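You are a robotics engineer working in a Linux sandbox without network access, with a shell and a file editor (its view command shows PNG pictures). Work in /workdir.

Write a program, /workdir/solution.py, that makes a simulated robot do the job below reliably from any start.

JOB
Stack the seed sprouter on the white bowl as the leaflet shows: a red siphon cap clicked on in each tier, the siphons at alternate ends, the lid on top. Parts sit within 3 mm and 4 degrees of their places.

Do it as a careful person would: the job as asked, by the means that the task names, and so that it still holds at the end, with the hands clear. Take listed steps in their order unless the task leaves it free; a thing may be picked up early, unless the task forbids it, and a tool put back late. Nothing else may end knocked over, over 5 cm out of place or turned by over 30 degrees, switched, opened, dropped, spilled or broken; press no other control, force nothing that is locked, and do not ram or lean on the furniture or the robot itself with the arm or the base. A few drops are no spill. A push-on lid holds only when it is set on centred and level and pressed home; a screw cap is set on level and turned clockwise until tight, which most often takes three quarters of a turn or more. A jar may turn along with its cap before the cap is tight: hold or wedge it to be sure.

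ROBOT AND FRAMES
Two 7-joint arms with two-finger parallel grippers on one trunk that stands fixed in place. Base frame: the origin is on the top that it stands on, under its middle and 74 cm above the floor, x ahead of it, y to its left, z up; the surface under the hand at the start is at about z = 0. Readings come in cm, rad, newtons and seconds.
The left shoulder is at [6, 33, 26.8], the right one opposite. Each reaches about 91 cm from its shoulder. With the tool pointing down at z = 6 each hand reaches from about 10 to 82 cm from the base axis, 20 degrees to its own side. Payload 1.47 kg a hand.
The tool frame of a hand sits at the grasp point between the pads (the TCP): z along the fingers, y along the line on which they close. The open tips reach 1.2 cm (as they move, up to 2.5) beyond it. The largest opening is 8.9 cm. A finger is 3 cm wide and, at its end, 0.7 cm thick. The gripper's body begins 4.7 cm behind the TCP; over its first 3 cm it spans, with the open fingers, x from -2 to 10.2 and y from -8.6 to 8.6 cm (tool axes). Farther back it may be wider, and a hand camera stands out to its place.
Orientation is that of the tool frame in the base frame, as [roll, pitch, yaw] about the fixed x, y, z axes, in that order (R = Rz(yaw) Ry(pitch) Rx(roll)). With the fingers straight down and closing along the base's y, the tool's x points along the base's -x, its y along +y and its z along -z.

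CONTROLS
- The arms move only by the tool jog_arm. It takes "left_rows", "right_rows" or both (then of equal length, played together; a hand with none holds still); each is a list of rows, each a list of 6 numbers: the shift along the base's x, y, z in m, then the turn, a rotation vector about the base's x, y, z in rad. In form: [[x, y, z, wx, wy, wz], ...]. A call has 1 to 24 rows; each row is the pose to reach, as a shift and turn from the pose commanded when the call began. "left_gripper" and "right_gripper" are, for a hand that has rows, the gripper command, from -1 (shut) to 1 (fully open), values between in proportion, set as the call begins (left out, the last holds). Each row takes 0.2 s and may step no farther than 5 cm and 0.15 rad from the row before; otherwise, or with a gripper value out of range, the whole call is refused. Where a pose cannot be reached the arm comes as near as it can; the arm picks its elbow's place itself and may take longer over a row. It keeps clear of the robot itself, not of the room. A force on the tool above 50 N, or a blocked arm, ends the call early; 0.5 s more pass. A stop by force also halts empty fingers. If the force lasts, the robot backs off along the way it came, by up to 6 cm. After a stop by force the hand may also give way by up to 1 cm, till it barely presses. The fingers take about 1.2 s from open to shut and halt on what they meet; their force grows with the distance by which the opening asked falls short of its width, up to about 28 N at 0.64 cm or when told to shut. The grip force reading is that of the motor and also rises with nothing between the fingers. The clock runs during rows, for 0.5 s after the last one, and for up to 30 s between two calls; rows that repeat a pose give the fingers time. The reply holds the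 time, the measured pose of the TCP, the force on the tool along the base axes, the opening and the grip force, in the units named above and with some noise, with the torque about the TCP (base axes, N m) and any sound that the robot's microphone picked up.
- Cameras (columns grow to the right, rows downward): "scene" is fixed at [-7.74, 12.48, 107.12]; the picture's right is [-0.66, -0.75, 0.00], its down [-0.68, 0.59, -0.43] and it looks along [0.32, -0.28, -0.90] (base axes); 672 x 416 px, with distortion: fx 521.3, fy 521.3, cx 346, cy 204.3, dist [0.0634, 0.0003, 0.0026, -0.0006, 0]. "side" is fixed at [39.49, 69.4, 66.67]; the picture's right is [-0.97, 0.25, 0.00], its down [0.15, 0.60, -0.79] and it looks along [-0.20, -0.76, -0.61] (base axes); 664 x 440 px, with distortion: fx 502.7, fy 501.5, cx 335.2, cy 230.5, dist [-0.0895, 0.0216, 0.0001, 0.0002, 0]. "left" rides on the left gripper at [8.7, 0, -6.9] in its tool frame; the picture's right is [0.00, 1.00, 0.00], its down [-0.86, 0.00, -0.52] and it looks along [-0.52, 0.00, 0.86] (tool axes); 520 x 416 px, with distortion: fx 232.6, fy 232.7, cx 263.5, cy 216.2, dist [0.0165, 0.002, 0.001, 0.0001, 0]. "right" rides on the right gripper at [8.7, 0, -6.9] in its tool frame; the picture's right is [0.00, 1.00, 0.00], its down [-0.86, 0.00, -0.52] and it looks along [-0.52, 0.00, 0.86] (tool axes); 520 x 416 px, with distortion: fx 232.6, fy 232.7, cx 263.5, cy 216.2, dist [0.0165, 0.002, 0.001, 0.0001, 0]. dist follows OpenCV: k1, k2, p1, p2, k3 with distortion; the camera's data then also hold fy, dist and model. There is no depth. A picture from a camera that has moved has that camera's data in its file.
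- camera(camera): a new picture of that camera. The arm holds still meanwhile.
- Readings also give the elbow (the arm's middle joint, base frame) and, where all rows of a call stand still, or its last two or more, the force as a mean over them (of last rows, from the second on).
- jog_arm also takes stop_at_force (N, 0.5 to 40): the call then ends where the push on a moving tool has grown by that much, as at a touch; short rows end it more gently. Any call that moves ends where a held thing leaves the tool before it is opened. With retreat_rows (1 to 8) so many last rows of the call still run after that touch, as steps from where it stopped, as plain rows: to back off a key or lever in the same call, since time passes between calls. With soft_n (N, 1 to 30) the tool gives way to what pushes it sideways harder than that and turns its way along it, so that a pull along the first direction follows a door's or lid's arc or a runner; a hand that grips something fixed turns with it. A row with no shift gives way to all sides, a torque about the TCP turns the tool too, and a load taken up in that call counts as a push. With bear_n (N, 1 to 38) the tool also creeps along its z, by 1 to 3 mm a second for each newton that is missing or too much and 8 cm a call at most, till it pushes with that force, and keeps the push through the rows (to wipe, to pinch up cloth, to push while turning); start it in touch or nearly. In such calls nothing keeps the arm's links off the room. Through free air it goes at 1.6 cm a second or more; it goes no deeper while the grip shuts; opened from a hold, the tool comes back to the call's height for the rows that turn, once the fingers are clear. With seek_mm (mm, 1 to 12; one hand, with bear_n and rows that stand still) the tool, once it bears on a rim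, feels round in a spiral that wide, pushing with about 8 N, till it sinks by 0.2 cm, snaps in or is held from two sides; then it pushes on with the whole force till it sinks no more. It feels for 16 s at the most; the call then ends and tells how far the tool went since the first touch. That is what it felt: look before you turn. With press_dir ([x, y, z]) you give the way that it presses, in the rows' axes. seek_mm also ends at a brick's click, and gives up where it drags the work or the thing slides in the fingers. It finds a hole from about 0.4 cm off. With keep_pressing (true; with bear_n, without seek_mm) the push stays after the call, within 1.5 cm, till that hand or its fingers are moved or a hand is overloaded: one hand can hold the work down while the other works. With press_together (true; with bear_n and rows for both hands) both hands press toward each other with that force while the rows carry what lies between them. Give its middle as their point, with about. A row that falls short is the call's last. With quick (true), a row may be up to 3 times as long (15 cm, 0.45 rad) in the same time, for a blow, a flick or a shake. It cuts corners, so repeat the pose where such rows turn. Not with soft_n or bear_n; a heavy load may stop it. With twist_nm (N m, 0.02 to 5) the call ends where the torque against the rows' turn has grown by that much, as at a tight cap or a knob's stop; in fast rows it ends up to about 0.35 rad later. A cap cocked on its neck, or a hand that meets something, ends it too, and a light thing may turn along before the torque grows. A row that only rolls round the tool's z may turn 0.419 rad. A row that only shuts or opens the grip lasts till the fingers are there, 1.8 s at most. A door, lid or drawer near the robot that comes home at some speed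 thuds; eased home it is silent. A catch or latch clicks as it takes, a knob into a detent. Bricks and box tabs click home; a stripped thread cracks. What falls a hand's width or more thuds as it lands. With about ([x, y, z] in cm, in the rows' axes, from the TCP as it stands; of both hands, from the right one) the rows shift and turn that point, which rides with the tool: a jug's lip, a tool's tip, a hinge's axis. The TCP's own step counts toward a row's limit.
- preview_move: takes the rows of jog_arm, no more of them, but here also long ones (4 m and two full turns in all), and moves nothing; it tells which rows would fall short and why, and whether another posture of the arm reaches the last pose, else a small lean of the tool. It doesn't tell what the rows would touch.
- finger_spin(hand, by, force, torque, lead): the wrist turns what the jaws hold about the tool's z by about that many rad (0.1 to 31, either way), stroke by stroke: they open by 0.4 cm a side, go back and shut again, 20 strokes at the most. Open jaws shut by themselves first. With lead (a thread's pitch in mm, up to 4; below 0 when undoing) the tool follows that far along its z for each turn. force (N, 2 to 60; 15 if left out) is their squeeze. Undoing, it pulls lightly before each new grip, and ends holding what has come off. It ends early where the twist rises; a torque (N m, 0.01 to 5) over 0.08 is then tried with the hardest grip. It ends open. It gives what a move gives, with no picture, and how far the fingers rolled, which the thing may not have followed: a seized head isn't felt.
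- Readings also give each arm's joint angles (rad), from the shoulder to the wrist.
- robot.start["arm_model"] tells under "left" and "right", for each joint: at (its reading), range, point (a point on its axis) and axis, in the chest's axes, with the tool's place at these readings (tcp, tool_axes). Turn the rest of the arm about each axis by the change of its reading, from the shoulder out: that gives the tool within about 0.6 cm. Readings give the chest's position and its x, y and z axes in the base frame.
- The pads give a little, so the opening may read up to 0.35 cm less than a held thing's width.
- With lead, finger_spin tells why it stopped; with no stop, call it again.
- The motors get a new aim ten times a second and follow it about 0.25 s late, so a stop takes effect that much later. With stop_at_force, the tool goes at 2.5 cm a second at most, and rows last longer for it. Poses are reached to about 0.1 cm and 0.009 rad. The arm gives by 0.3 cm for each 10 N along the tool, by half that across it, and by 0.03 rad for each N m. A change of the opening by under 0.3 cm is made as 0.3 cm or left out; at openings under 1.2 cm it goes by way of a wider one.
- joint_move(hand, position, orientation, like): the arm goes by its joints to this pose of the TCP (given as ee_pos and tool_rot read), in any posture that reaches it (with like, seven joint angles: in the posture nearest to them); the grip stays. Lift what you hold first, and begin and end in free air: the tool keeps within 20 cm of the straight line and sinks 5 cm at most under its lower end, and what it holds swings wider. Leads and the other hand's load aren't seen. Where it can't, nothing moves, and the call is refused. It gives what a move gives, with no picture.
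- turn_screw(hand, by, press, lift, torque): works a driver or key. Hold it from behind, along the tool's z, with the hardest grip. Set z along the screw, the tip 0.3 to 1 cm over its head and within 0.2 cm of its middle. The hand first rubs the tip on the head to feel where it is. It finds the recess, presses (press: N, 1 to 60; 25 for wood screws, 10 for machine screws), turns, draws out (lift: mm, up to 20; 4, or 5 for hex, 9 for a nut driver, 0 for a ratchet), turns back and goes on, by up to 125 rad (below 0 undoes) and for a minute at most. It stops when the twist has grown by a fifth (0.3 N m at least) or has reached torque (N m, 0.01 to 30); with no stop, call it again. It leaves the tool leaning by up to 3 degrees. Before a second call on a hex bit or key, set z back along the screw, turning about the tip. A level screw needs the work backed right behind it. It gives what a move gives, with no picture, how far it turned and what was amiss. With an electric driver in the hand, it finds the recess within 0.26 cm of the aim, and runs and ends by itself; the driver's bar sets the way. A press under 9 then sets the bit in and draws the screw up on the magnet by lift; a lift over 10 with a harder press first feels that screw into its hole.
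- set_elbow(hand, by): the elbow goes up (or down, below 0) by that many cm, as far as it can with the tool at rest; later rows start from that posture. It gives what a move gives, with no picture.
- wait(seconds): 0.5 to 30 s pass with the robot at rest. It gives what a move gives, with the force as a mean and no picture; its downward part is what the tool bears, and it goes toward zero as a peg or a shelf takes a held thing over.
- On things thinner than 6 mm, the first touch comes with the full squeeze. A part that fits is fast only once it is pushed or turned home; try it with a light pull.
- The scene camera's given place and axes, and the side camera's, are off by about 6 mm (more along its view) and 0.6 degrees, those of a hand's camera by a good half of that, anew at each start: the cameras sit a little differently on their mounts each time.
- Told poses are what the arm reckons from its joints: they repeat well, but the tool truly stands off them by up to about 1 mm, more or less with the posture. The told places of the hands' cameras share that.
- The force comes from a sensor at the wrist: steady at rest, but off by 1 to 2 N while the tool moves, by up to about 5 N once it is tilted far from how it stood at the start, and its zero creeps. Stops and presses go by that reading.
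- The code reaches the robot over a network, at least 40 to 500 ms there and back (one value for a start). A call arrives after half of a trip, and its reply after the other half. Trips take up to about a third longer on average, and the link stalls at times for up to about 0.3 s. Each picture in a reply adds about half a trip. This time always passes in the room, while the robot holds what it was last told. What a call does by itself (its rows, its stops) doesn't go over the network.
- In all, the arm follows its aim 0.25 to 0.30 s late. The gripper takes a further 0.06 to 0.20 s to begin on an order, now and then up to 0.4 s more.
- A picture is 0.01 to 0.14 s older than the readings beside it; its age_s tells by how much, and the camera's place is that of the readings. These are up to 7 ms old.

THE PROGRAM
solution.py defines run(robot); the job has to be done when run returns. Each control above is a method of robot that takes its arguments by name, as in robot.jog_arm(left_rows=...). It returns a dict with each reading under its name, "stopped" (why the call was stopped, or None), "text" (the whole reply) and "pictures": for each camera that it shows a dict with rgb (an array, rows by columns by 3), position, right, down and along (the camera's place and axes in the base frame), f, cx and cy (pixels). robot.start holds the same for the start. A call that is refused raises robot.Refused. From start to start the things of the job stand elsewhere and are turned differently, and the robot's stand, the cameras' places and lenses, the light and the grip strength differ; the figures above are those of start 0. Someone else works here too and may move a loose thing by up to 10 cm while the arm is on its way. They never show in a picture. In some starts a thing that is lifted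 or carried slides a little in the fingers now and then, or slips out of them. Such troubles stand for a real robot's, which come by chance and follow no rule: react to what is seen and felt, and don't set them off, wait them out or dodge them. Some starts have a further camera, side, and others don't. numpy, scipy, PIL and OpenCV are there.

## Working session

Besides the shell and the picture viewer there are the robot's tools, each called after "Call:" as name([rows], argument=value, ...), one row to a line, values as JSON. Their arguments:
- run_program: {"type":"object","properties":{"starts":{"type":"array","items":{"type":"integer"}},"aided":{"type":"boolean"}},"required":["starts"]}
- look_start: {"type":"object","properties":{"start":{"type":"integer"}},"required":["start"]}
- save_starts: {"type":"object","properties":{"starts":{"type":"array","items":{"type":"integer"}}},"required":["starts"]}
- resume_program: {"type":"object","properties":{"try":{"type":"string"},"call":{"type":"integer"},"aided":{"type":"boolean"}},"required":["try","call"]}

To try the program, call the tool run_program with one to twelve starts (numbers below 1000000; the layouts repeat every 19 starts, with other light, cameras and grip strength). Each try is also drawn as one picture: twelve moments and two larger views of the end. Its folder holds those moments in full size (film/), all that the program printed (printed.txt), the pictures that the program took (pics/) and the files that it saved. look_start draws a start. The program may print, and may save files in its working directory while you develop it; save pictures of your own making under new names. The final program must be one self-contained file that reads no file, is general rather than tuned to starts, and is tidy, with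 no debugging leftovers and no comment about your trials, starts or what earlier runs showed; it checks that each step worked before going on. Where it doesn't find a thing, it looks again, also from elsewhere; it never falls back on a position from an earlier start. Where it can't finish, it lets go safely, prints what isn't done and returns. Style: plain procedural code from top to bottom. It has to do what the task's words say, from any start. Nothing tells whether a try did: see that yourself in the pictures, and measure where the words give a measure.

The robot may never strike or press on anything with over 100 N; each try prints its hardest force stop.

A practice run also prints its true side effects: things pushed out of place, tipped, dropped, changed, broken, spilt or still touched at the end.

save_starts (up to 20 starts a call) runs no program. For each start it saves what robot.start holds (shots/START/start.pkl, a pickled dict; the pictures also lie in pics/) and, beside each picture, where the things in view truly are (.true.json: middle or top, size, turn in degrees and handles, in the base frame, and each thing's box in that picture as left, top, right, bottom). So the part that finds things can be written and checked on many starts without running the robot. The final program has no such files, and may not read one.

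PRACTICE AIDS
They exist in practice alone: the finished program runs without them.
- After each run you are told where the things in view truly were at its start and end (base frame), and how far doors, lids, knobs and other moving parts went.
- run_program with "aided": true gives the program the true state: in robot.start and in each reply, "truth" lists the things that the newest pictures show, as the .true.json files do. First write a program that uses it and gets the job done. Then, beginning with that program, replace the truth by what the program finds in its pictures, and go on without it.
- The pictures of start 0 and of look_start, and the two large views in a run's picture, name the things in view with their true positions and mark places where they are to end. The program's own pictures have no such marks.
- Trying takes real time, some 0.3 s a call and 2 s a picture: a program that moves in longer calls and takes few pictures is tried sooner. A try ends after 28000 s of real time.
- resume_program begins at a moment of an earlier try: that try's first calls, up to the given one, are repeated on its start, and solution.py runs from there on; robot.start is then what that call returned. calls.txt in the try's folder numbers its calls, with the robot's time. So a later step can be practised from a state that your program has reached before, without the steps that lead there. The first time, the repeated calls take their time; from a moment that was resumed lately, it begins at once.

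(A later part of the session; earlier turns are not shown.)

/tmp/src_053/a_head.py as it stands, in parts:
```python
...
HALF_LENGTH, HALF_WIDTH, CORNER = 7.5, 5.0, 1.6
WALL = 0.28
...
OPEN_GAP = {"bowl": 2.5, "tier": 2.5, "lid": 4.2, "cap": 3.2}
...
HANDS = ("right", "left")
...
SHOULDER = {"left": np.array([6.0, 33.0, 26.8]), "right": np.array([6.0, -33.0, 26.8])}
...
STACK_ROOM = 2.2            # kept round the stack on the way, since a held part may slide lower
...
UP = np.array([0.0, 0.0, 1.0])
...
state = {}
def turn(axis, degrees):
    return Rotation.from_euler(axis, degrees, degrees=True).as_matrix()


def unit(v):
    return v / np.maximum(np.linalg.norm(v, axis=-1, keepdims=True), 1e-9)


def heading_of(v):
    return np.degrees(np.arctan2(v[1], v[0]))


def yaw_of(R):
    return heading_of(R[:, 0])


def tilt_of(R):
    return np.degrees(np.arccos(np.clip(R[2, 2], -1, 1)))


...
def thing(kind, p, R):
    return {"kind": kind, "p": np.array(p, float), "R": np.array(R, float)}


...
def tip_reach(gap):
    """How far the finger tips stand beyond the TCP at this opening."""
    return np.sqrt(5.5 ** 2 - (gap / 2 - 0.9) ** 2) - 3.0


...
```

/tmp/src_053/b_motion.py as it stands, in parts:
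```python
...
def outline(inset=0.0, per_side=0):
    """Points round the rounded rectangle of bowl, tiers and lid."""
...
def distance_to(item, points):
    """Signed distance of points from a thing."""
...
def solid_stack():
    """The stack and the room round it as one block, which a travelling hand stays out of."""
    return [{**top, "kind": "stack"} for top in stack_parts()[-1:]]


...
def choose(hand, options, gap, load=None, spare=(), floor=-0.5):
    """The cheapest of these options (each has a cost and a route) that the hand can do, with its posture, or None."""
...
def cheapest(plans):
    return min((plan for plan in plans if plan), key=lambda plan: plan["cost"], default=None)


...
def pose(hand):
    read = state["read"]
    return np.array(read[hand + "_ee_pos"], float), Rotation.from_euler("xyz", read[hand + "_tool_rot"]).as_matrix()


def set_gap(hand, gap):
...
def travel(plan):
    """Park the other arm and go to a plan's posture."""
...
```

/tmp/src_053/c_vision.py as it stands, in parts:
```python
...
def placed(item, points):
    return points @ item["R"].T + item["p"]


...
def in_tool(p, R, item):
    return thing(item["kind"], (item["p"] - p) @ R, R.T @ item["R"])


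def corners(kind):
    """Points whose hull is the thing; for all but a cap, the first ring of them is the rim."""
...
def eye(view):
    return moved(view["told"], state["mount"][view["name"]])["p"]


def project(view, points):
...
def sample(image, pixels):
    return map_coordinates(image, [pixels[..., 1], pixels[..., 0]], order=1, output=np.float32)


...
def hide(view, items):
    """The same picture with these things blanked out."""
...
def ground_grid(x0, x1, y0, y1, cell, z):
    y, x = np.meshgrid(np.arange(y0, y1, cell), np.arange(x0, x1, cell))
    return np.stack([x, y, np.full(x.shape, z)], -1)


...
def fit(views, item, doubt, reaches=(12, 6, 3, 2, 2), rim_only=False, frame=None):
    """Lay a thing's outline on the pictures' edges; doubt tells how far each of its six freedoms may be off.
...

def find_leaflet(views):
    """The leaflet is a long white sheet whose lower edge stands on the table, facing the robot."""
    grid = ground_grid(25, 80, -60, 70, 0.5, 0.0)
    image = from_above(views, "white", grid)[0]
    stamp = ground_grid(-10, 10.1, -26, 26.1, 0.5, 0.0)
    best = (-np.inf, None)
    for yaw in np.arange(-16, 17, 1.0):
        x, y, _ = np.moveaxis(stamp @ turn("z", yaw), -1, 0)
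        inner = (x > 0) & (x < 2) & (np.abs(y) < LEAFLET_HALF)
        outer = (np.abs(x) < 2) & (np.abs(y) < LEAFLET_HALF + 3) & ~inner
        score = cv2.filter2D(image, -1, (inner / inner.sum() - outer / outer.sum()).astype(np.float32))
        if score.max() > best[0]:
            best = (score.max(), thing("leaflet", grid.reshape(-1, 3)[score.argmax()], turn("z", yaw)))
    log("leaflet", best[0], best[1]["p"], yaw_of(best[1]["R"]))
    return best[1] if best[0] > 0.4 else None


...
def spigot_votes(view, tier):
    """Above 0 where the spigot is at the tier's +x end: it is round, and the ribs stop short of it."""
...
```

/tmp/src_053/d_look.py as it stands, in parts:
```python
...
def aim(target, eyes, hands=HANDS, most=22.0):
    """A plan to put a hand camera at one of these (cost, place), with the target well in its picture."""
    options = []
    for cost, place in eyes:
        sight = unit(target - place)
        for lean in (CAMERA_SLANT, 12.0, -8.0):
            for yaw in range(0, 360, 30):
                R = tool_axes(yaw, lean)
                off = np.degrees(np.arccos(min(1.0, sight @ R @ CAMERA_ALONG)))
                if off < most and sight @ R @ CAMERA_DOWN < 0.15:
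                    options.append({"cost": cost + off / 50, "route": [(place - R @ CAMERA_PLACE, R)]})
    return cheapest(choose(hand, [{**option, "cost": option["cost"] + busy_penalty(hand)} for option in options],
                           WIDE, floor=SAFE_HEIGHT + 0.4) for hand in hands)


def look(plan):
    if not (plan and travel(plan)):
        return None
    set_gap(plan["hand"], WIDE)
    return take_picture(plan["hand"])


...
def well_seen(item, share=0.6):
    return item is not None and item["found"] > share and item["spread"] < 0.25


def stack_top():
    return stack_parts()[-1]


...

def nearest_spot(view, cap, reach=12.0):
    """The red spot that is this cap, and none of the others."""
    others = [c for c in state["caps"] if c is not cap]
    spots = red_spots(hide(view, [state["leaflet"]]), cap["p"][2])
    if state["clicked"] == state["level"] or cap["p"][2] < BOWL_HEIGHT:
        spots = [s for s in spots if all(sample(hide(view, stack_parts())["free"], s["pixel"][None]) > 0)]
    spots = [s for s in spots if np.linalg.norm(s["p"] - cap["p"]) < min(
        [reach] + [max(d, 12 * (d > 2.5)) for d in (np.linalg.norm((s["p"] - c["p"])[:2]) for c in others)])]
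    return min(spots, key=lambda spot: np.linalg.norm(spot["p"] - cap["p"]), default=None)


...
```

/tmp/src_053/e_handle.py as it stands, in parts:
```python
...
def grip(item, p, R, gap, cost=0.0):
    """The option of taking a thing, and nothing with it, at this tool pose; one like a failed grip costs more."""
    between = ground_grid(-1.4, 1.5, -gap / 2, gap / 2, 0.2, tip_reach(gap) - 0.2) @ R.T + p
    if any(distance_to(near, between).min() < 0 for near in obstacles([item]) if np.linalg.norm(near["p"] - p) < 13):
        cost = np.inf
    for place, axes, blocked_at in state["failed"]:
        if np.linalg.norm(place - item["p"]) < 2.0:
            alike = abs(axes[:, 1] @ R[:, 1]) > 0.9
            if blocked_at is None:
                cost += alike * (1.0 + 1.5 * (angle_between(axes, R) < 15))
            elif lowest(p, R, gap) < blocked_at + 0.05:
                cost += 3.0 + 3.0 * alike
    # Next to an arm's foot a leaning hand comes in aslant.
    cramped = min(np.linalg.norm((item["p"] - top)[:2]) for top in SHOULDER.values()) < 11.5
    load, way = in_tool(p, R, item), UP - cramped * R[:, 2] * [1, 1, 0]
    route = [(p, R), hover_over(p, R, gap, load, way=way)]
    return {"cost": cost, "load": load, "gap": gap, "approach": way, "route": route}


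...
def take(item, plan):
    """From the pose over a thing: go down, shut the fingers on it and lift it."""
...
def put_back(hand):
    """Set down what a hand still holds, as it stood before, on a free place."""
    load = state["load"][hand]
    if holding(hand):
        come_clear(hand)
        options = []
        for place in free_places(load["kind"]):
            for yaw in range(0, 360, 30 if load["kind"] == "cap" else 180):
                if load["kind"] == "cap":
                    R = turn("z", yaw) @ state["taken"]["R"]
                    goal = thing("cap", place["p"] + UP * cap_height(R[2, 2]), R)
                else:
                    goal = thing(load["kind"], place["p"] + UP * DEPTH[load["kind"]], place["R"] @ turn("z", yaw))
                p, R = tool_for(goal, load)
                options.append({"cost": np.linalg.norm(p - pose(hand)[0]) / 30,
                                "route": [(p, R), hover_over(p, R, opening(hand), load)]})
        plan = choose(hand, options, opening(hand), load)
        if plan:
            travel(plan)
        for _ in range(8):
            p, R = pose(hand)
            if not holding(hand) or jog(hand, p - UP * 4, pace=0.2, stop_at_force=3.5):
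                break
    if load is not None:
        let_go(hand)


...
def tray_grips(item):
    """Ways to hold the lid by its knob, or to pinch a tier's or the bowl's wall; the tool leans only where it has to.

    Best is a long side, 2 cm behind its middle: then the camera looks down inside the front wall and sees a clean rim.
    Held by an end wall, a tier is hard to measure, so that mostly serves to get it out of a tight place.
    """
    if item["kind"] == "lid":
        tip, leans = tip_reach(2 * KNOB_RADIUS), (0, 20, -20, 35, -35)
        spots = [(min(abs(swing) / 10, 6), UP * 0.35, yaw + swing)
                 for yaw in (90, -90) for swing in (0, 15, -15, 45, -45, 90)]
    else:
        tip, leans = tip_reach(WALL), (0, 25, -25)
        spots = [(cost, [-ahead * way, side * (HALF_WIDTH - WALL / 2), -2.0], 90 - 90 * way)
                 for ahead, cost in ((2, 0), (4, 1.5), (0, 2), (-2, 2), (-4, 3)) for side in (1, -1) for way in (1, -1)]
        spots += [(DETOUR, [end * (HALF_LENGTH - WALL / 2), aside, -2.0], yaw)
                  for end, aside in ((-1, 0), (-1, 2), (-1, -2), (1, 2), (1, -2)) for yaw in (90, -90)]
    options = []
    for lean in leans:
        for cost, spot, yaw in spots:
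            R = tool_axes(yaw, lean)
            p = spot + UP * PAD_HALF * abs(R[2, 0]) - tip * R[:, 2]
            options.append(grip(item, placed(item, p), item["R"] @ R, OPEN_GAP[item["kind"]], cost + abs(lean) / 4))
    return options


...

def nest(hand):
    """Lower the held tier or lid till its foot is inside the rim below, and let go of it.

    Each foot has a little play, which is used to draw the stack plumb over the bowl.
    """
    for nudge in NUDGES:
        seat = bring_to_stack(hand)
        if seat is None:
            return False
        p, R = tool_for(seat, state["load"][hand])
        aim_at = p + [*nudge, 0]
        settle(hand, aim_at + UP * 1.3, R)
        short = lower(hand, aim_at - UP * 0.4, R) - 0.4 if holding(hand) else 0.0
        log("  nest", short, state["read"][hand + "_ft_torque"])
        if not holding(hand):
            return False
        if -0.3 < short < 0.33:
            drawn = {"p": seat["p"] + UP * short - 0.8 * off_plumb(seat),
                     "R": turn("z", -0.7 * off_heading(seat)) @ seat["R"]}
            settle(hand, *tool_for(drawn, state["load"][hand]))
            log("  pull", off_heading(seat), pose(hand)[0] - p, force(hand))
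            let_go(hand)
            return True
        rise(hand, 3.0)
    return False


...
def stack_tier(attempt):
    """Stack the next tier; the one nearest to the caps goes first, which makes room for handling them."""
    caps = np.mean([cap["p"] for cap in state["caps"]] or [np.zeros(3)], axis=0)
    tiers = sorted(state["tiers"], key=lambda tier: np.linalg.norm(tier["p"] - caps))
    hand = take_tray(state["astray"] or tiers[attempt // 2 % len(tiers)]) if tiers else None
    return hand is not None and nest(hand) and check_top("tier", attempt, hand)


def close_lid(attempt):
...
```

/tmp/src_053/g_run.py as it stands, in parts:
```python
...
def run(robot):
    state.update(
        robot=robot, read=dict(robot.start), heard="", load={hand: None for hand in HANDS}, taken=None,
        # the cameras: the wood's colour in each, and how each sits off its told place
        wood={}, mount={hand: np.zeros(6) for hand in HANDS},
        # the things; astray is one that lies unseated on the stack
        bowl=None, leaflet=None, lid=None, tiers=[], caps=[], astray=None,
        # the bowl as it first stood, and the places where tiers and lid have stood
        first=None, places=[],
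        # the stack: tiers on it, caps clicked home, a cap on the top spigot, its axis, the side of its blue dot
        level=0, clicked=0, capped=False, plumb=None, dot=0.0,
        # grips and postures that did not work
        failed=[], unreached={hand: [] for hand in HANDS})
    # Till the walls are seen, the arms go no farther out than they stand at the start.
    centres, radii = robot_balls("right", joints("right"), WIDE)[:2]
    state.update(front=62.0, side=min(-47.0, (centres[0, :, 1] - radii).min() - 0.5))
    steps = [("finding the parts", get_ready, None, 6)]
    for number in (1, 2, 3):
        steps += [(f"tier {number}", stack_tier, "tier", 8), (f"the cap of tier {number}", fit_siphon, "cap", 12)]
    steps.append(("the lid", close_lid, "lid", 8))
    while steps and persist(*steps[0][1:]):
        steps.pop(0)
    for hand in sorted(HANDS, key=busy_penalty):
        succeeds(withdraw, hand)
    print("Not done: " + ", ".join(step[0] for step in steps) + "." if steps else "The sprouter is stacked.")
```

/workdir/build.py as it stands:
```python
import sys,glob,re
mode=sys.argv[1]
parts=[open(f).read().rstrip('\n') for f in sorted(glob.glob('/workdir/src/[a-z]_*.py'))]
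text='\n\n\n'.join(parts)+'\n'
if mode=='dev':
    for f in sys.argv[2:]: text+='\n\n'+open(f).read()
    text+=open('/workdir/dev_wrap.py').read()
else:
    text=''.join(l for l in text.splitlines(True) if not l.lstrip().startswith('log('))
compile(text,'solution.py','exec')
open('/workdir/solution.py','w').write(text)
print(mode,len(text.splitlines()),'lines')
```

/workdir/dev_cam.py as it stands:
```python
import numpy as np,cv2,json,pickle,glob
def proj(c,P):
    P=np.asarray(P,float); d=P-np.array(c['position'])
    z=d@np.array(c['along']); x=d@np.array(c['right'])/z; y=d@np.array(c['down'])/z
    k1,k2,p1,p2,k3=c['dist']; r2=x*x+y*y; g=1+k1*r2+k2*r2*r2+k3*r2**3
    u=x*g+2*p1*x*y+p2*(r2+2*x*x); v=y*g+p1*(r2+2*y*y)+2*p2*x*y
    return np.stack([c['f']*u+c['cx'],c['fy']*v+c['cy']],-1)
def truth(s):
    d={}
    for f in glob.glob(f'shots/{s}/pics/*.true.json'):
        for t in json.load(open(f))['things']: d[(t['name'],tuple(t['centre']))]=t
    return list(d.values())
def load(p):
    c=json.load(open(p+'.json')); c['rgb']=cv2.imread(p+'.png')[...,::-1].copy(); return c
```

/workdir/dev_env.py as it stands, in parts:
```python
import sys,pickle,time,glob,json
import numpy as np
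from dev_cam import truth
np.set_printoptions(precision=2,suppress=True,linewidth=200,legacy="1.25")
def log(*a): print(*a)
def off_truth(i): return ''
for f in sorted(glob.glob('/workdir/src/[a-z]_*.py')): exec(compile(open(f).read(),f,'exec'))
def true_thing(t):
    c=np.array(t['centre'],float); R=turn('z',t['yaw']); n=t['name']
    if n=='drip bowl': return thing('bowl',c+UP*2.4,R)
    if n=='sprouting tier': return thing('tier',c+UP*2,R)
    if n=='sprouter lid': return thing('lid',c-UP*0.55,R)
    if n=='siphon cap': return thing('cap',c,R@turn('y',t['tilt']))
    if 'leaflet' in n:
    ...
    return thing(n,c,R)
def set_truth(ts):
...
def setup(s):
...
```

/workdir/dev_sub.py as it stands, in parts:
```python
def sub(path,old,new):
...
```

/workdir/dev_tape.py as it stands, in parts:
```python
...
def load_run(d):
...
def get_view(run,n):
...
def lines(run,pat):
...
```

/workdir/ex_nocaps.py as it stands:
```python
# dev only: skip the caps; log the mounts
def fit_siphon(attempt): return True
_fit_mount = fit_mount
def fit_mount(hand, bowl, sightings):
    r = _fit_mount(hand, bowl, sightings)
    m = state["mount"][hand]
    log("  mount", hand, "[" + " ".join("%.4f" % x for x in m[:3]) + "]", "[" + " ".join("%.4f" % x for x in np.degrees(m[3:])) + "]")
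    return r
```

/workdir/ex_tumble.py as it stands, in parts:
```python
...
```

View /workdir/v/p.png

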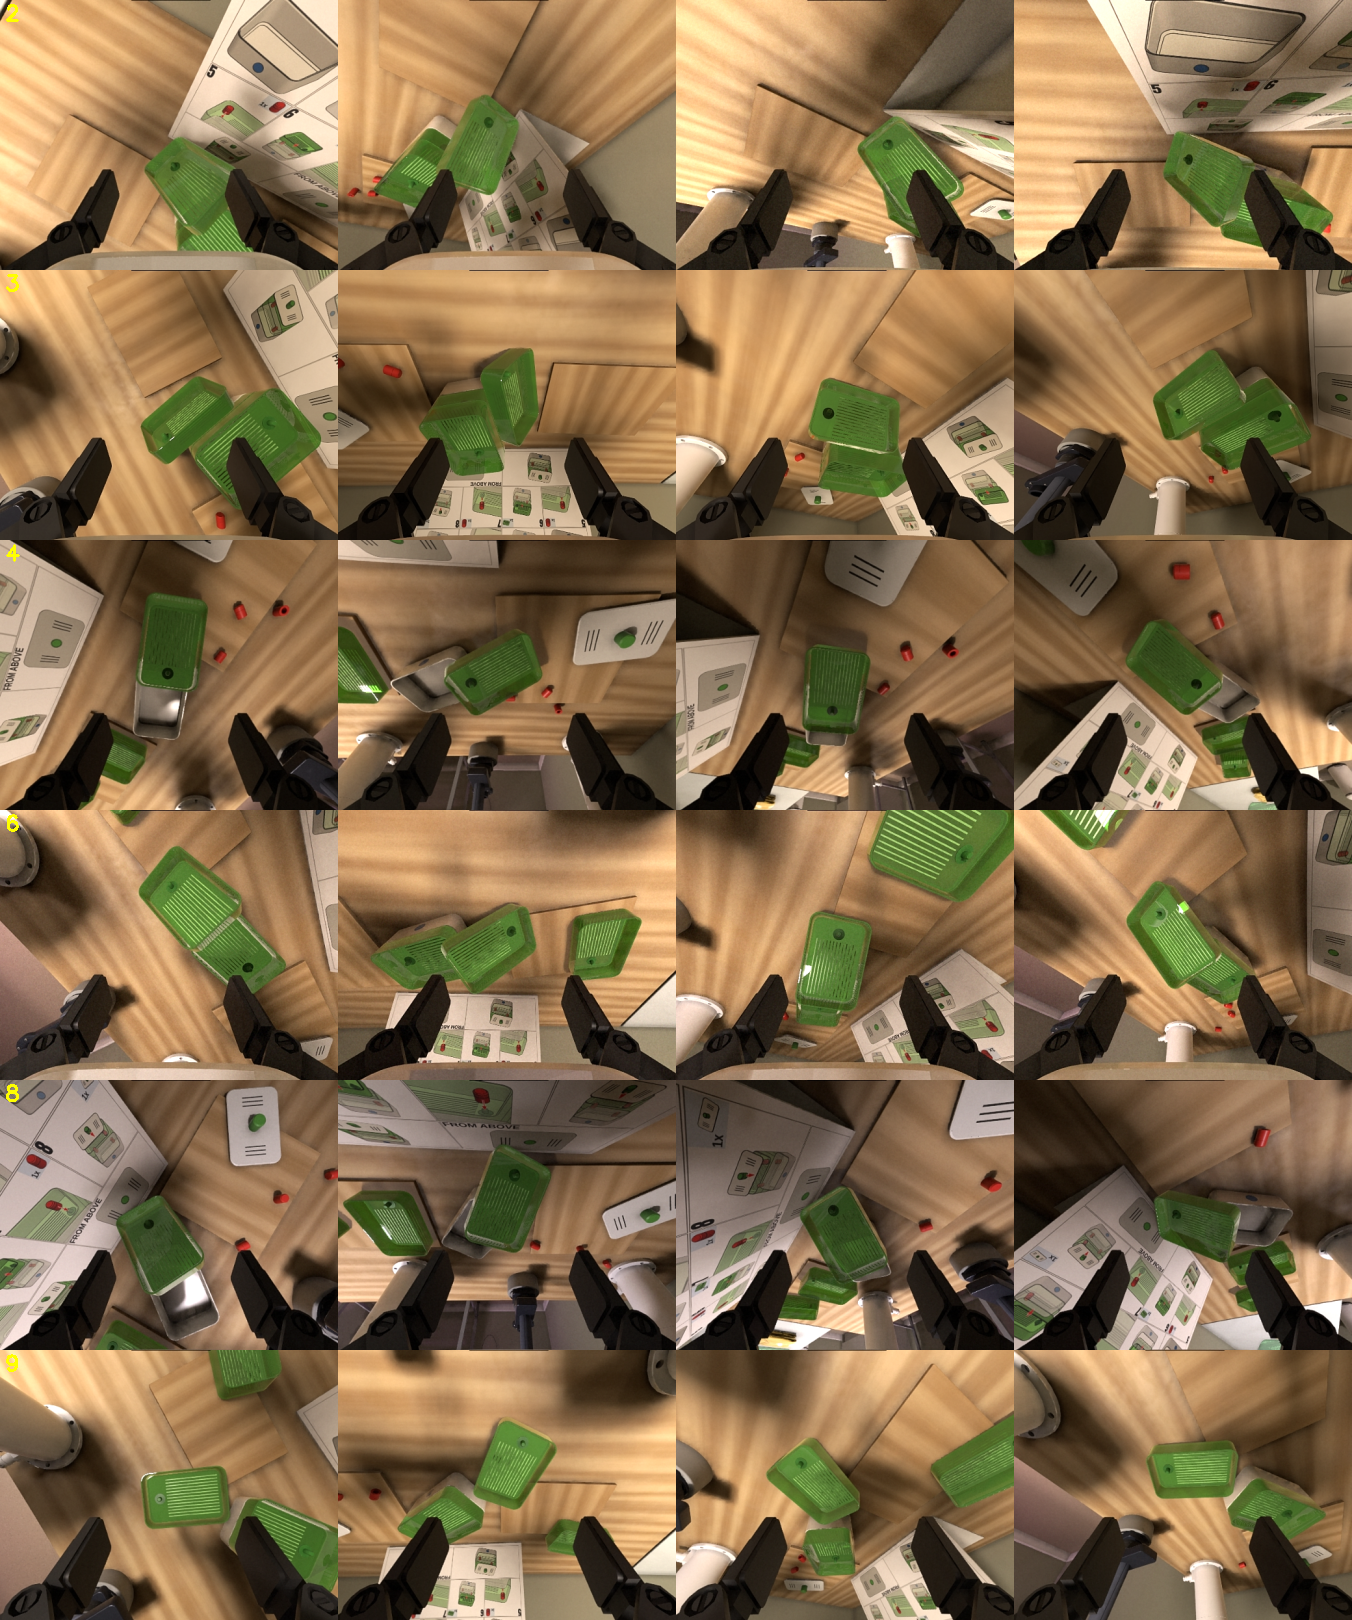

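```bash
cd /workdir && cat > /tmp/lean.py <<'E'
def find_leaning(views, rough):
    """A tier that may lean on the stack or lie on its side: the box that best fills what is green in all the views."""
    corner, cell = rough["p"] * [1, 1, 0] - [16, 16, 2], 0.5
    grid = corner + cell * np.moveaxis(np.indices((65, 65, 40)), 0, -1)
    solid = 1.0 * (distance_to(solid_stack()[0], grid) > -STACK_ROOM)
    for view in views:
        pixels = project(view, grid)
        solid = np.minimum(solid, np.maximum(sample(view["share"]["green"], pixels), 1 - sample(view["free"], pixels)))
    box = np.vstack([np.c_[outline(0.3, 3), np.full(40, z)] for z in (1.7, -1.7)])
    shifts = ground_grid(-6, 6.1, -6, 6.1, 1.0, 0.0).reshape(-1, 1, 3) + rough["p"] * [1, 1, 0]
    guesses = []
    for lean in [turn("x", tilt) for tilt in range(0, 91, 15)] + [turn("y", tilt) for tilt in range(15, 76, 15)]:
        for yaw in range(0, 360, 10):
            R = turn("z", yaw) @ lean
            middles = shifts + UP * (0.5 - (box @ R[2]).min())
            inner, outer = (map_coordinates(solid, ((middles + points @ R.T - corner) / cell).T, order=1).mean(0)
                            for points in (box, box + 1.5 * np.sign(box)))
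            k = (inner - 0.5 * outer).argmax()
            if tilt_of(R) < 50 or (R[:, 2] * [1, 1, 0]) @ (middles[k, 0] - stack_top()["p"]) > 0:
                guesses.append((inner[k] - 0.5 * outer[k], thing("tier", middles[k, 0] + 2 * R[:, 2], R)))
    fits = []
    for score, guess in sorted(guesses, key=lambda pair: -pair[0])[:6]:
        facing = [view for view in views if unit(eye(view) - guess["p"]) @ guess["R"][:, 2] > 0.2]
        if facing: fits.append({**fit(facing, guess, (2, 2, 1, 0.2, 0.2, 0.2), (16, 10, 6, 3, 2, 2)), "score": score, "t0": tilt_of(guess["R"]), "n": len(facing)})
    return fits
E
cat > /tmp/t.py <<'E'
from dev_tape import *
import dev_env; dev_env.log=lambda *a:None
exec(open('/tmp/lean.py').read())
for s in range(1,12):
    run=load_run('054_start%d'%s) if s!=1 else load_run('054_start[1]/../054_start1') if 0 else None
    d='/workdir/runs/054_start%d'%s
    import dev_tape
    g=glob.glob; dev_tape.glob.glob=lambda p,g=g,d=d:[d] if p==d+'*' else g(p)
    run=load_run('054_start%d'%s); dev_tape.glob.glob=g
    ns=sorted({n for n,_ in lines(run,'VIEW')})
    views=[get_view(run,n) for n in ns]
    state.update(pickle.load(open(d+'/state.pkl','rb')))
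    item=[t for t in state['tiers'] if t['p'][2]==12][0]
    T=[t for n in ns for t in run['shots'][n]['truth'] if t['name']=='sprouting tier' and np.linalg.norm((t['centre']-state['bowl']['p'])[:2])>3]
    tr=min(T,key=lambda t:np.linalg.norm((t['centre']-item['p'])[:2]))
    views=[hide(v,[state['leaflet']]) for v in views] if 0 else views
    t0=time.time(); fits=find_leaning(views,item)
    print(s,'level',state['level'],'tilt',tr['tilt'],'yaw',tr['yaw'],'rough off',(item['p']-tr['centre'])[:2],'%.1fs'%(time.time()-t0))
    for f in sorted(fits,key=lambda f:-f['found'])[:2]+fits[:1]: print('   sc %.2f t0 %.0f n %d found %.2f spread %.2f tilt %.0f yaw %.0f'%(f['score'],f['t0'],f['n'],f['found'],f['spread'],tilt_of(f['R']),yaw_of(f['R'])),f['p']-2*f['R'][:,2]-tr['centre'])
E
PYTHONPATH=.:$PYTHONPATH python /tmp/t.py
```

```text
1 level 2 tilt 0 yaw -122.0 rough off [0.2 0.3] 2.2s
   sc 0.62 t0 75 n 1 found 0.62 spread 0.43 tilt 62 yaw 37 [0.57 1.21 4.15]
   sc 0.62 t0 60 n 2 found 0.45 spread 0.08 tilt 46 yaw 62 [0.73 0.53 5.76]
   sc 0.65 t0 60 n 4 found 0.07 spread 0.08 tilt 60 yaw 134 [2.98 0.01 6.71]
2 level 2 tilt 55 yaw 86.0 rough off [2.6 3.2] 1.8s
   sc 0.64 t0 45 n 4 found 0.86 spread 0.02 tilt 55 yaw 86 [ 0.01 -0.01 -0.01]
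   sc 0.63 t0 60 n 4 found 0.86 spread 0.02 tilt 55 yaw 86 [ 0.01 -0.01 -0.01]
   sc 0.64 t0 45 n 4 found 0.86 spread 0.02 tilt 55 yaw 86 [ 0.01 -0.01 -0.01]
3 level 2 tilt 59 yaw -169.0 rough off [-0.1  0.4] 2.2s
   sc 0.63 t0 90 n 2 found 0.92 spread 0.03 tilt 59 yaw -169 [ 0.02 -0.04  0.03]
   sc 0.67 t0 60 n 4 found 0.40 spread 0.05 tilt 58 yaw 101 [ 2.71 -0.83  2.16]
   sc 0.67 t0 60 n 4 found 0.40 spread 0.05 tilt 58 yaw 101 [ 2.71 -0.83  2.16]
4 level 0 tilt 20 yaw 112.0 rough off [ 0.5 -0.1] 1.8s
   sc 0.50 t0 30 n 4 found 0.96 spread 0.02 tilt 20 yaw -68 [-0.08  0.02 -0.03]
   sc 0.49 t0 30 n 4 found 0.96 spread 0.02 tilt 20 yaw -68 [-0.08  0.02 -0.03]
   sc 0.50 t0 30 n 4 found 0.96 spread 0.02 tilt 20 yaw -68 [-0.08  0.02 -0.03]
5 level 1 tilt 0 yaw 107.0 rough off [-0.4  0.8] 2.2s
   sc 0.57 t0 0 n 4 found 0.98 spread 0.02 tilt 0 yaw 107 [0.07 0.04 0.  ]
   sc 0.57 t0 0 n 4 found 0.98 spread 0.02 tilt 0 yaw -73 [0.07 0.04 0.  ]
   sc 0.60 t0 30 n 4 found 0.11 spread 0.08 tilt 33 yaw 30 [-3.12  0.44  3.79]
6 level 1 tilt 36 yaw 106.0 rough off [-1.2 -0.5] 1.5s
   sc 0.57 t0 45 n 4 found 0.87 spread 0.02 tilt 36 yaw 106 [-0.01 -0.11 -0.09]
   sc 0.56 t0 45 n 4 found 0.87 spread 0.02 tilt 36 yaw 106 [-0.01 -0.11 -0.09]
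   sc 0.61 t0 90 n 1 found 0.36 spread 0.43 tilt 85 yaw 94 [ 2.51 -1.24  2.58]
7 level 1 tilt 0 yaw 93.0 rough off [-0.1  1.4] 1.9s
   sc 0.59 t0 0 n 4 found 0.99 spread 0.02 tilt 1 yaw -87 [ 0.03  0.04 -0.13]
   sc 0.59 t0 0 n 4 found 0.99 spread 0.02 tilt 1 yaw 93 [ 0.03  0.04 -0.13]
   sc 0.61 t0 75 n 3 found 0.14 spread 0.10 tilt 79 yaw 164 [-2.71  3.08  4.46]
8 level 0 tilt 31 yaw -25.0 rough off [-1.7 -2.4] 1.9s
   sc 0.54 t0 30 n 4 found 0.95 spread 0.02 tilt 31 yaw -25 [-0.04  0.03  0.03]
   sc 0.48 t0 30 n 4 found 0.95 spread 0.02 tilt 31 yaw -25 [-0.04  0.03  0.03]
   sc 0.54 t0 30 n 4 found 0.95 spread 0.02 tilt 31 yaw -25 [-0.04  0.03  0.03]
9 level 1 tilt 4 yaw 155.0 rough off [0.2 0.7] 1.8s
   sc 0.69 t0 0 n 4 found 0.98 spread 0.02 tilt 5 yaw -25 [ 0.09 -0.02 -0.23]
   sc 0.65 t0 0 n 4 found 0.98 spread 0.02 tilt 5 yaw -25 [ 0.09 -0.02 -0.23]
   sc 0.69 t0 0 n 4 found 0.98 spread 0.02 tilt 5 yaw 155 [ 0.09 -0.02 -0.23]
10 level 2 tilt 0 yaw 107.0 rough off [-0.   0.3] 2.5s
   sc 0.56 t0 45 n 4 found 0.32 spread 0.19 tilt 2 yaw 17 [-3.05  1.66  0.18]
   sc 0.63 t0 60 n 4 found 0.12 spread 0.10 tilt 74 yaw -16 [-5.94  1.87  7.26]
   sc 0.63 t0 60 n 4 found 0.12 spread 0.10 tilt 74 yaw -16 [-5.94  1.87  7.26]
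11 level 2 tilt 0 yaw -98.0 rough off [-0.3  0.4] 1.9s
   sc 0.68 t0 60 n 3 found 0.99 spread 0.03 tilt 1 yaw -98 [-0.08 -0.03  0.04]
   sc 0.69 t0 75 n 1 found 0.66 spread 0.40 tilt 51 yaw 83 [0.22 1.09 3.94]
   sc 0.70 t0 60 n 4 found 0.15 spread 0.08 tilt 54 yaw 155 [2.95 0.88 6.43]
```

```bash
cd /workdir && cat > /tmp/lean.py <<'E'
def find_fallen(views, middle):
    """A tier that may lean on the stack or lie on its side.

    For each tilt, the search begins with the box that best fills the space that is green in all the pictures.
    """
    corner, cell = middle * [1, 1, 0] - [16, 16, 2], 0.5
    grid = corner + cell * np.moveaxis(np.indices((65, 65, 40)), 0, -1)
    solid = 1.0 * (distance_to(solid_stack()[0], grid) > -STACK_ROOM)
    for view in views:
        pixels = project(view, grid)
        solid = np.minimum(solid, np.maximum(sample(view["share"]["green"], pixels), 1 - sample(view["free"], pixels)))
    box = np.vstack([np.c_[outline(0.3, 3), np.full(40, z)] for z in (1.7, -1.7)])
    places = (ground_grid(-6, 6.1, -6, 6.1, 1.0, 0.0) + middle * [1, 1, 0]).reshape(-1, 3)
    fits = []
    for lean in [turn("x", tilt) for tilt in range(0, 91, 15)] + [turn("y", tilt) for tilt in range(15, 76, 15)]:
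        guesses = []
        for yaw in range(0, 360, 10):
            R = turn("z", yaw) @ lean
            middles = places + UP * (0.5 - (box @ R[2]).min())
            inner, outer = (map_coordinates(solid, ((middles[:, None] + points @ R.T - corner) / cell).T, order=1)
                            for points in (box, box + 1.5 * np.sign(box)))
            score = (inner - 0.5 * outer).mean(0)
            guess = thing("tier", middles[score.argmax()] + 2 * R[:, 2], R)
            if len(facing(views, guess)) > 1:
                guesses.append((score.max(), guess))
        for _, guess in sorted(guesses, key=lambda pair: -pair[0])[:NG]:
            seen = fit(facing(views, guess), guess, (2, 2, 1, 0.2, 0.2, 0.2), (16, 10, 6, 3, 2, 2))
            fits.append({**seen, "score": _, "t0": tilt_of(guess["R"]), "n": len(facing(views, guess))})
    return fits
NG=2
def facing(views, item):
    return [view for view in views if unit(eye(view) - item["p"]) @ item["R"][:, 2] > 0.2]
def find_leaning(views,item): return find_fallen(views,item["p"])
E
sed -i 's/for f in sorted(fits,key=lambda f:-f\[.found.\])\[:2\]+fits\[:1\]:/good=[f for f in fits if np.linalg.norm(f["p"]-2*f["R"][:,2]-tr["centre"])<0.4]; bad=[f for f in fits if not any(f is g for g in good)]; print("   good",len(good),"of",len(fits),"first only",sum(any(f is g for g in good) for f in fits[::2]), [round(spigot_votes(v,max(good,key=lambda f:f["found"])),1) for v in views] if good else "")\n    for f in sorted(good,key=lambda f:-f["found"])[:1]+sorted(bad,key=lambda f:-f["found"])[:1]:/' /tmp/t.py && PYTHONPATH=.:$PYTHONPATH python /tmp/t.py
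```

```text
1 level 2 tilt 0 yaw -122.0 rough off [0.2 0.3] 5.7s
   good 8 of 24 first only 5 [4.1, 3.9, 3.3, 4.0]
   sc 0.47 t0 75 n 4 found 1.00 spread 0.03 tilt 0 yaw -123 [ 0.04 -0.11 -0.09]
   sc 0.43 t0 75 n 4 found 0.43 spread 0.04 tilt 23 yaw -123 [ 0.33 -0.32 -1.1 ]
2 level 2 tilt 55 yaw 86.0 rough off [2.6 3.2] 6.0s
   good 6 of 24 first only 4 [0.0, 0.0, 0.0, 2.1]
   sc 0.57 t0 90 n 2 found 0.87 spread 0.04 tilt 55 yaw 86 [ 0.02  0.02 -0.02]
   sc 0.57 t0 60 n 2 found 0.45 spread 0.05 tilt 52 yaw -94 [-0.1  -0.35 -0.26]
3 level 2 tilt 59 yaw -169.0 rough off [-0.1  0.4] 6.0s
   good 9 of 24 first only 4 [3.0, 2.7, 3.5, 3.6]
   sc 0.63 t0 90 n 2 found 0.92 spread 0.03 tilt 59 yaw -169 [ 0.02 -0.04  0.03]
   sc 0.67 t0 60 n 4 found 0.40 spread 0.05 tilt 58 yaw 101 [ 2.71 -0.83  2.16]
4 level 0 tilt 20 yaw 112.0 rough off [ 0.5 -0.1] 5.2s
   good 7 of 24 first only 4 [-4.3, -4.2, -4.1, -3.6]
   sc 0.49 t0 15 n 4 found 0.96 spread 0.02 tilt 20 yaw -68 [-0.08  0.02 -0.03]
   sc 0.46 t0 60 n 2 found 0.60 spread 0.03 tilt 27 yaw -68 [-0.23  0.12 -0.3 ]
5 level 1 tilt 0 yaw 107.0 rough off [-0.4  0.8] 5.7s
   good 6 of 24 first only 3 [3.4, 3.6, 2.7, 4.8]
   sc 0.50 t0 15 n 4 found 0.98 spread 0.02 tilt 0 yaw 107 [0.07 0.04 0.  ]
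   sc 0.42 t0 30 n 4 found 0.49 spread 0.06 tilt 25 yaw -75 [ 0.28 -0.19  2.14]
6 level 1 tilt 36 yaw 106.0 rough off [-1.2 -0.5] 5.2s
   good 5 of 24 first only 3 [4.6, 3.4, 4.3, 4.0]
   sc 0.55 t0 30 n 4 found 0.87 spread 0.02 tilt 36 yaw 106 [-0.01 -0.11 -0.09]
   sc 0.55 t0 60 n 2 found 0.46 spread 0.04 tilt 38 yaw 106 [ 0.21 -0.23 -0.28]
7 level 1 tilt 0 yaw 93.0 rough off [-0.1  1.4] 5.4s
   good 7 of 24 first only 4 [-4.9, -4.5, -3.5, -5.3]
   sc 0.47 t0 60 n 2 found 1.00 spread 0.03 tilt 0 yaw -87 [ 0.03  0.04 -0.17]
   sc 0.48 t0 60 n 2 found 0.49 spread 0.11 tilt 40 yaw -83 [-0.21 -0.5   4.99]
8 level 0 tilt 31 yaw -25.0 rough off [-1.7 -2.4] 5.6s
   good 6 of 24 first only 3 [3.6, 3.2, 3.9, 2.4]
   sc 0.54 t0 30 n 4 found 0.95 spread 0.02 tilt 31 yaw -25 [-0.04  0.03  0.03]
   sc 0.37 t0 0 n 4 found 0.43 spread 0.04 tilt 18 yaw -24 [-0.15 -0.11 -1.35]
9 level 1 tilt 4 yaw 155.0 rough off [0.2 0.7] 5.5s
   good 9 of 24 first only 4 [-5.3, -4.9, -2.5, -4.8]
   sc 0.69 t0 0 n 4 found 0.98 spread 0.02 tilt 5 yaw -25 [ 0.09 -0.02 -0.23]
   sc 0.59 t0 90 n 2 found 0.73 spread 0.06 tilt 27 yaw 155 [ 0.01 -0.36 -1.18]
10 level 2 tilt 0 yaw 107.0 rough off [-0.   0.3] 6.1s
   good 6 of 24 first only 3 [3.8, 4.0, 4.3, 5.1]
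   sc 0.48 t0 0 n 4 found 0.99 spread 0.02 tilt 0 yaw 107 [ 0.02 -0.01 -0.11]
   sc 0.44 t0 90 n 2 found 0.50 spread 0.11 tilt 70 yaw 115 [-0.36 -0.86 -0.54]
11 level 2 tilt 0 yaw -98.0 rough off [-0.3  0.4] 6.1s
   good 10 of 24 first only 5 [4.4, 4.0, 2.2, 3.5]
   sc 0.68 t0 60 n 3 found 0.99 spread 0.03 tilt 1 yaw -98 [-0.08 -0.03  0.04]
   sc 0.53 t0 90 n 2 found 0.55 spread 0.13 tilt 51 yaw -97 [-0.19 -0.01  0.98]
```

```bash
cd /workdir && cat > /tmp/e.py <<'E'
from dev_sub import sub
sub('c_vision.py','''def find_leaflet(views):''','''def facing(views, item):
    """The pictures that look into a tier."""
    return [view for view in views if unit(eye(view) - item["p"]) @ item["R"][:, 2] > 0.2]


def find_fallen(views, middle):
    """A tier that may lean on the stack or lie on its side, or None.

    For each tilt, the fit begins with the box that best fills the space that is green in all the pictures.
    """
    corner, cell = middle * [1, 1, 0] - [16, 16, 2], 0.5
    grid = corner + cell * np.moveaxis(np.indices((65, 65, 40)), 0, -1)
    solid = 1.0 * (distance_to(solid_stack()[0], grid) > -STACK_ROOM)
    for view in views:
        pixels = project(view, grid)
        solid = np.minimum(solid, np.maximum(sample(view["share"]["green"], pixels), 1 - sample(view["free"], pixels)))
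    box = np.vstack([np.c_[outline(0.3, 3), np.full(40, z)] for z in (1.7, -1.7)])
    places = (ground_grid(-6, 6.1, -6, 6.1, 1.0, 0.0) + middle * [1, 1, 0]).reshape(-1, 3)
    fits = []
    for lean in [turn("x", tilt) for tilt in range(0, 91, 15)] + [turn("y", tilt) for tilt in range(15, 76, 15)]:
        guesses = []
        for yaw in range(0, 360, 10):
            R = turn("z", yaw) @ lean
            middles = places + UP * (0.5 - (box @ R[2]).min())
            inner, outer = (map_coordinates(solid, ((middles[:, None] + points @ R.T - corner) / cell).T, order=1)
                            for points in (box, box + 1.5 * np.sign(box)))
            scores = (inner - 0.5 * outer).mean(0)
            guesses.append({**thing("tier", middles[scores.argmax()] + 2 * R[:, 2], R), "score": scores.max()})
        for guess in sorted(guesses, key=lambda guess: -guess["score"]):
            if len(facing(views, guess)) > 1:
                fits.append(fit(facing(views, guess), guess, (2, 2, 1, 0.2, 0.2, 0.2), (16, 10, 6, 3, 2, 2)))
                break
    return max(fits, key=lambda seen: seen["found"], default=None)


def find_leaflet(views):''')
sub('d_look.py','''def nearest_spot(view''','''def inspect_fallen(tier):
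    """Look from several sides at a tier that may have fallen; tells whether it leans."""
    rough, middle = tier["p"], np.r_[tier["p"][:2], 5.0]
    away = heading_of(middle - stack_top()["p"])
    tier["p"] = np.r_[rough[:2], 2 * HALF_LENGTH]       # till it is measured, it may reach this high
    views = []
    for heading, slant in ((0, 5), (60, 35), (0, 42), (-60, 35)):
        eyes = [(abs(swing) / 20 + less / 10 + (far > 27),
                 middle + far * turn("z", away + heading + swing) @ turn("y", slant - less) @ UP)
                for swing in (0, 20, -20) for less in (0, 12, 24) for far in (27, 31)]
        views.append(look(aim(middle, eyes)))
    views = [view for view in views if view]
    seen = find_fallen(views, middle)
    log("  fallen", len(views), seen and (seen["p"], yaw_of(seen["R"]), "tilt", tilt_of(seen["R"]), "found", seen["found"], seen["spread"], seen["p"] - 2 * seen["R"][:, 2]))
    tier["p"] = rough
    if well_seen(seen, 0.7) and np.linalg.norm((seen["p"] - rough)[:2]) < 8:
        votes = sum(spigot_votes(view, seen) for view in facing(views, seen))
        tier.update(p=seen["p"], R=seen["R"] @ turn("z", 0 if votes > 0 else 180))
    return leaning(tier)


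def nearest_spot(view''')
sub('d_look.py','''def stack_top():''','''def leaning(item):
    return item["kind"] == "tier" and tilt_of(item["R"]) > 10


def stack_top():''')
sub('e_handle.py','''    # Next to an arm's foot a leaning hand comes in aslant.
    cramped = min(np.linalg.norm((item["p"] - top)[:2]) for top in SHOULDER.values()) < 11.5
    load, way = in_tool(p, R, item), UP - cramped * R[:, 2] * [1, 1, 0]
''','''    # The hand comes straight down, but aslant next to an arm's foot, and along its fingers into a tier that leans.
    cramped = min(np.linalg.norm((item["p"] - top)[:2]) for top in SHOULDER.values()) < 11.5
    load, way = in_tool(p, R, item), R[:, 2] / R[2, 2] if leaning(item) else UP - cramped * R[:, 2] * [1, 1, 0]
''')
sub('e_handle.py','''            for yaw in range(0, 360, 30 if load["kind"] == "cap" else 180):''','''            for yaw in range(0, 360, 30):''')
sub('e_handle.py','''                options.append({"cost": np.linalg.norm(p - pose(hand)[0]) / 30,
''','''                askew = load["kind"] != "cap" and yaw % 180 > 0
                options.append({"cost": np.linalg.norm(p - pose(hand)[0]) / 30 + 3 * askew,
''')
sub('e_handle.py','''        tip, leans = tip_reach(WALL), (0, 25, -25)
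''','''        tip, leans = tip_reach(WALL), (0, 25, -25) + (45, -45) * (tilt_of(item["R"]) > 45).item()
''')
sub('e_handle.py','''            options.append(grip(item, placed(item, p), item["R"] @ R, OPEN_GAP[item["kind"]], cost + abs(lean) / 4))
''','''            R = item["R"] @ R
            if R[2, 2] < -0.5:
                options.append(grip(item, placed(item, p), R, OPEN_GAP[item["kind"]], cost + abs(lean) / 4))
''')
sub('e_handle.py','''def nest(hand):''','''def take_fallen(reach):
    """Go for a tier within this reach of the stack that leans or lies on its side; tells whether there is one."""
    for tier in state["tiers"]:
        if np.linalg.norm((tier["p"] - stack_top()["p"])[:2]) < reach and inspect_fallen(tier):
            plan = cheapest(choose(hand, tray_grips(tier), OPEN_GAP["tier"]) for hand in HANDS)
            log("  fallen grip", plan and (plan["hand"], plan["cost"], plan["load"]["p"], plan["approach"], plan["posture"]))
            if plan:
                set_gap(plan["hand"], plan["gap"])
                if travel(plan):
                    take(tier, plan)
                return True
    return False


def nest(hand):''')
sub('e_handle.py','''    """Stack the next tier; the one nearest to the caps goes first, which makes room for handling them."""
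''','''    """Stack the next tier; the one nearest to the caps goes first, which makes room for handling them.

    After a failed try, a tier that has fallen and leans is first only taken up, to be set down level.
    """
    if attempt and state["astray"] is None and take_fallen(19 if attempt < 4 else np.inf):
        return False
''')
sub('g_run.py','''stack_tier, "tier", 8)''','''stack_tier, "tier", 10)''')
E
PYTHONPATH=.:$PYTHONPATH python /tmp/e.py && python - <<'E'
import re
s=open('/workdir/src/e_handle.py').read()
s=s.replace('''(0, 25, -25) + (45, -45) * (tilt_of(item["R"]) > 45).item()''','''(0, 25, -25, 45, -45) if tilt_of(item["R"]) > 45 else (0, 25, -25)''')
open('/workdir/src/e_handle.py','w').write(s)
E
cat > /tmp/t2.py <<'E'
from dev_tape import *
import dev_env, dev_tape; dev_env.log=lambda *a:None
for s in (2,3,4,6,8):
    d='/workdir/runs/054_start%d'%s
    g=glob.glob; dev_tape.glob.glob=lambda p,g=g,d=d:[d] if p==d+'*' else g(p)
    run=load_run('054_start%d'%s); dev_tape.glob.glob=g
    ns=sorted({n for n,_ in lines(run,'VIEW')})
    views=[get_view(run,n) for n in ns]
    state.update(pickle.load(open(d+'/state.pkl','rb')),failed=[],unreached={h:[] for h in HANDS},load={h:None for h in HANDS})
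    tier=[t for t in state['tiers'] if t['p'][2]==12][0]
    t0=time.time(); seen=find_fallen(views,tier['p']); tier.update(p=seen['p'],R=seen['R'])
    print(s,'tilt %.0f found %.2f'%(tilt_of(seen['R']),seen['found']),'%.1fs'%(time.time()-t0))
    for extra in (0,20,30):
        R0,p0=seen['R'],seen['p']
        if extra:
            ax=unit(np.cross(UP,R0[:,2])); Q=Rotation.from_rotvec(ax*np.radians(extra)).as_matrix()
            c=p0-2*R0[:,2]; R=Q@R0; t=thing('tier',c+2*R[:,2],R); t['p'][2]-=placed(t,corners('tier'))[:,2].min()
            tier.update(p=t['p'],R=R)
        t0=time.time()
        plans=[choose(hand,tray_grips(tier),2.5) for hand in HANDS]
        print('   tilt %.0f'%tilt_of(tier['R']),[p and (p['hand'],round(p['cost'],1),p['load']['p'],'abs %.0f'%(180-tilt_of(p['route'][0][1])),'rel %.0f'%(180-tilt_of(p['load']['R']))) for p in plans],'%.1fs'%(time.time()-t0))
E
PYTHONPATH=.:$PYTHONPATH python /tmp/t2.py
```

```text
2 tilt 55 found 0.87 3.4s
   tilt 55 [('right', 11.5, array([2.08, 4.86, 3.2 ]), 'abs 14', 'rel 45'), ('left', 0.6, array([2.  , 4.86, 0.45]), 'abs 55', 'rel 0')] 0.1s
   tilt 75 [None, ('left', 6.8, array([2.39, 4.86, 2.05]), 'abs 50', 'rel 25')] 0.1s
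   tilt 85 [None, ('left', 11.7, array([2.08, 4.86, 3.2 ]), 'abs 41', 'rel 45')] 0.0s
3 tilt 59 found 0.92 3.3s
   tilt 59 [('right', 0.9, array([ 2.  , -4.86,  0.45]), 'abs 59', 'rel 0'), ('left', 22.1, array([ 0.58, -7.36,  1.21]), 'abs 34', 'rel 25')] 0.1s
   tilt 79 [('right', 22.5, array([2.39, 7.36, 2.05]), 'abs 54', 'rel 25'), ('left', 24.0, array([ 2.39, -7.36,  2.05]), 'abs 54', 'rel 25')] 0.1s
   tilt 89 [('right', 26.6, array([-0.75, -7.36,  0.37]), 'abs 44', 'rel 45'), ('left', 27.8, array([ 0.66, -7.36,  1.78]), 'abs 44', 'rel 45')] 0.0s
4 tilt 20 found 0.96 3.0s
   tilt 20 [('right', 0.5, array([ 2.  , -4.86,  0.45]), 'abs 20', 'rel 0'), ('left', 0.2, array([ 2.  , -4.86,  0.45]), 'abs 20', 'rel 0')] 0.1s
   tilt 40 [('right', 0.5, array([ 2.  , -4.86,  0.45]), 'abs 40', 'rel 0'), ('left', 6.4, array([ 2.39, -4.86,  2.05]), 'abs 15', 'rel 25')] 0.1s
   tilt 50 [('right', 0.6, array([ 2.  , -4.86,  0.45]), 'abs 50', 'rel 0'), ('left', 6.4, array([ 2.39, -4.86,  2.05]), 'abs 25', 'rel 25')] 0.1s
6 tilt 36 found 0.87 3.1s
   tilt 36 [('right', 0.2, array([2.  , 4.86, 0.45]), 'abs 36', 'rel 0'), ('left', 2.9, array([ 4.  , -4.86,  0.45]), 'abs 36', 'rel 0')] 0.1s
   tilt 56 [('right', 6.5, array([2.39, 4.86, 2.05]), 'abs 31', 'rel 25'), ('left', 7.1, array([ 2.39, -4.86,  2.05]), 'abs 31', 'rel 25')] 0.1s
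   tilt 66 [('right', 6.7, array([2.39, 4.86, 2.05]), 'abs 41', 'rel 25'), ('left', 9.4, array([ 4.2 , -4.86,  2.9 ]), 'abs 41', 'rel 25')] 0.1s
8 tilt 31 found 0.95 3.1s
   tilt 31 [('right', 2.0, array([ 4.  , -4.86,  0.45]), 'abs 31', 'rel 0'), ('left', 1.8, array([ 4.  , -4.86,  0.45]), 'abs 31', 'rel 0')] 0.1s
   tilt 51 [('right', 6.7, array([ 2.39, -4.86,  2.05]), 'abs 27', 'rel 25'), ('left', 6.5, array([ 2.39, -4.86,  2.05]), 'abs 27', 'rel 25')] 0.1s
   tilt 61 [('right', 8.0, array([1.24, 4.86, 0.36]), 'abs 37', 'rel 25'), ('left', 7.9, array([1.24, 4.86, 0.36]), 'abs 37', 'rel 25')] 0.1s
```

```bash
cd /workdir && cp -r src /tmp/src_055 && python build.py dev ex_tumble.py ex_nocaps.py && python -c "import ast;ast.parse(open('solution.py').read())" && cat dev_log.sh
```

```text
dev 2261 lines
#!/bin/bash
# usage: dev_log.sh rundir [from] [to]
grep -v -e "cap fits" -e "   press " -e " dot side" -e "   bowl " -e " spigot " $(ls runs/$1*/log.txt runs/$1*/printed.txt 2>/dev/null | head -1) | sed -e 's/array(//g' -e 's/  */ /g' -e 's/\(\.[0-9][0-9]\)[0-9]*/\1/g' | cut -c1-${W:-200} | awk -v a=${2:-0} -v b=${3:-99999} '{n=substr($1,2)+0; if (n>=a && n<=b) print}'
```

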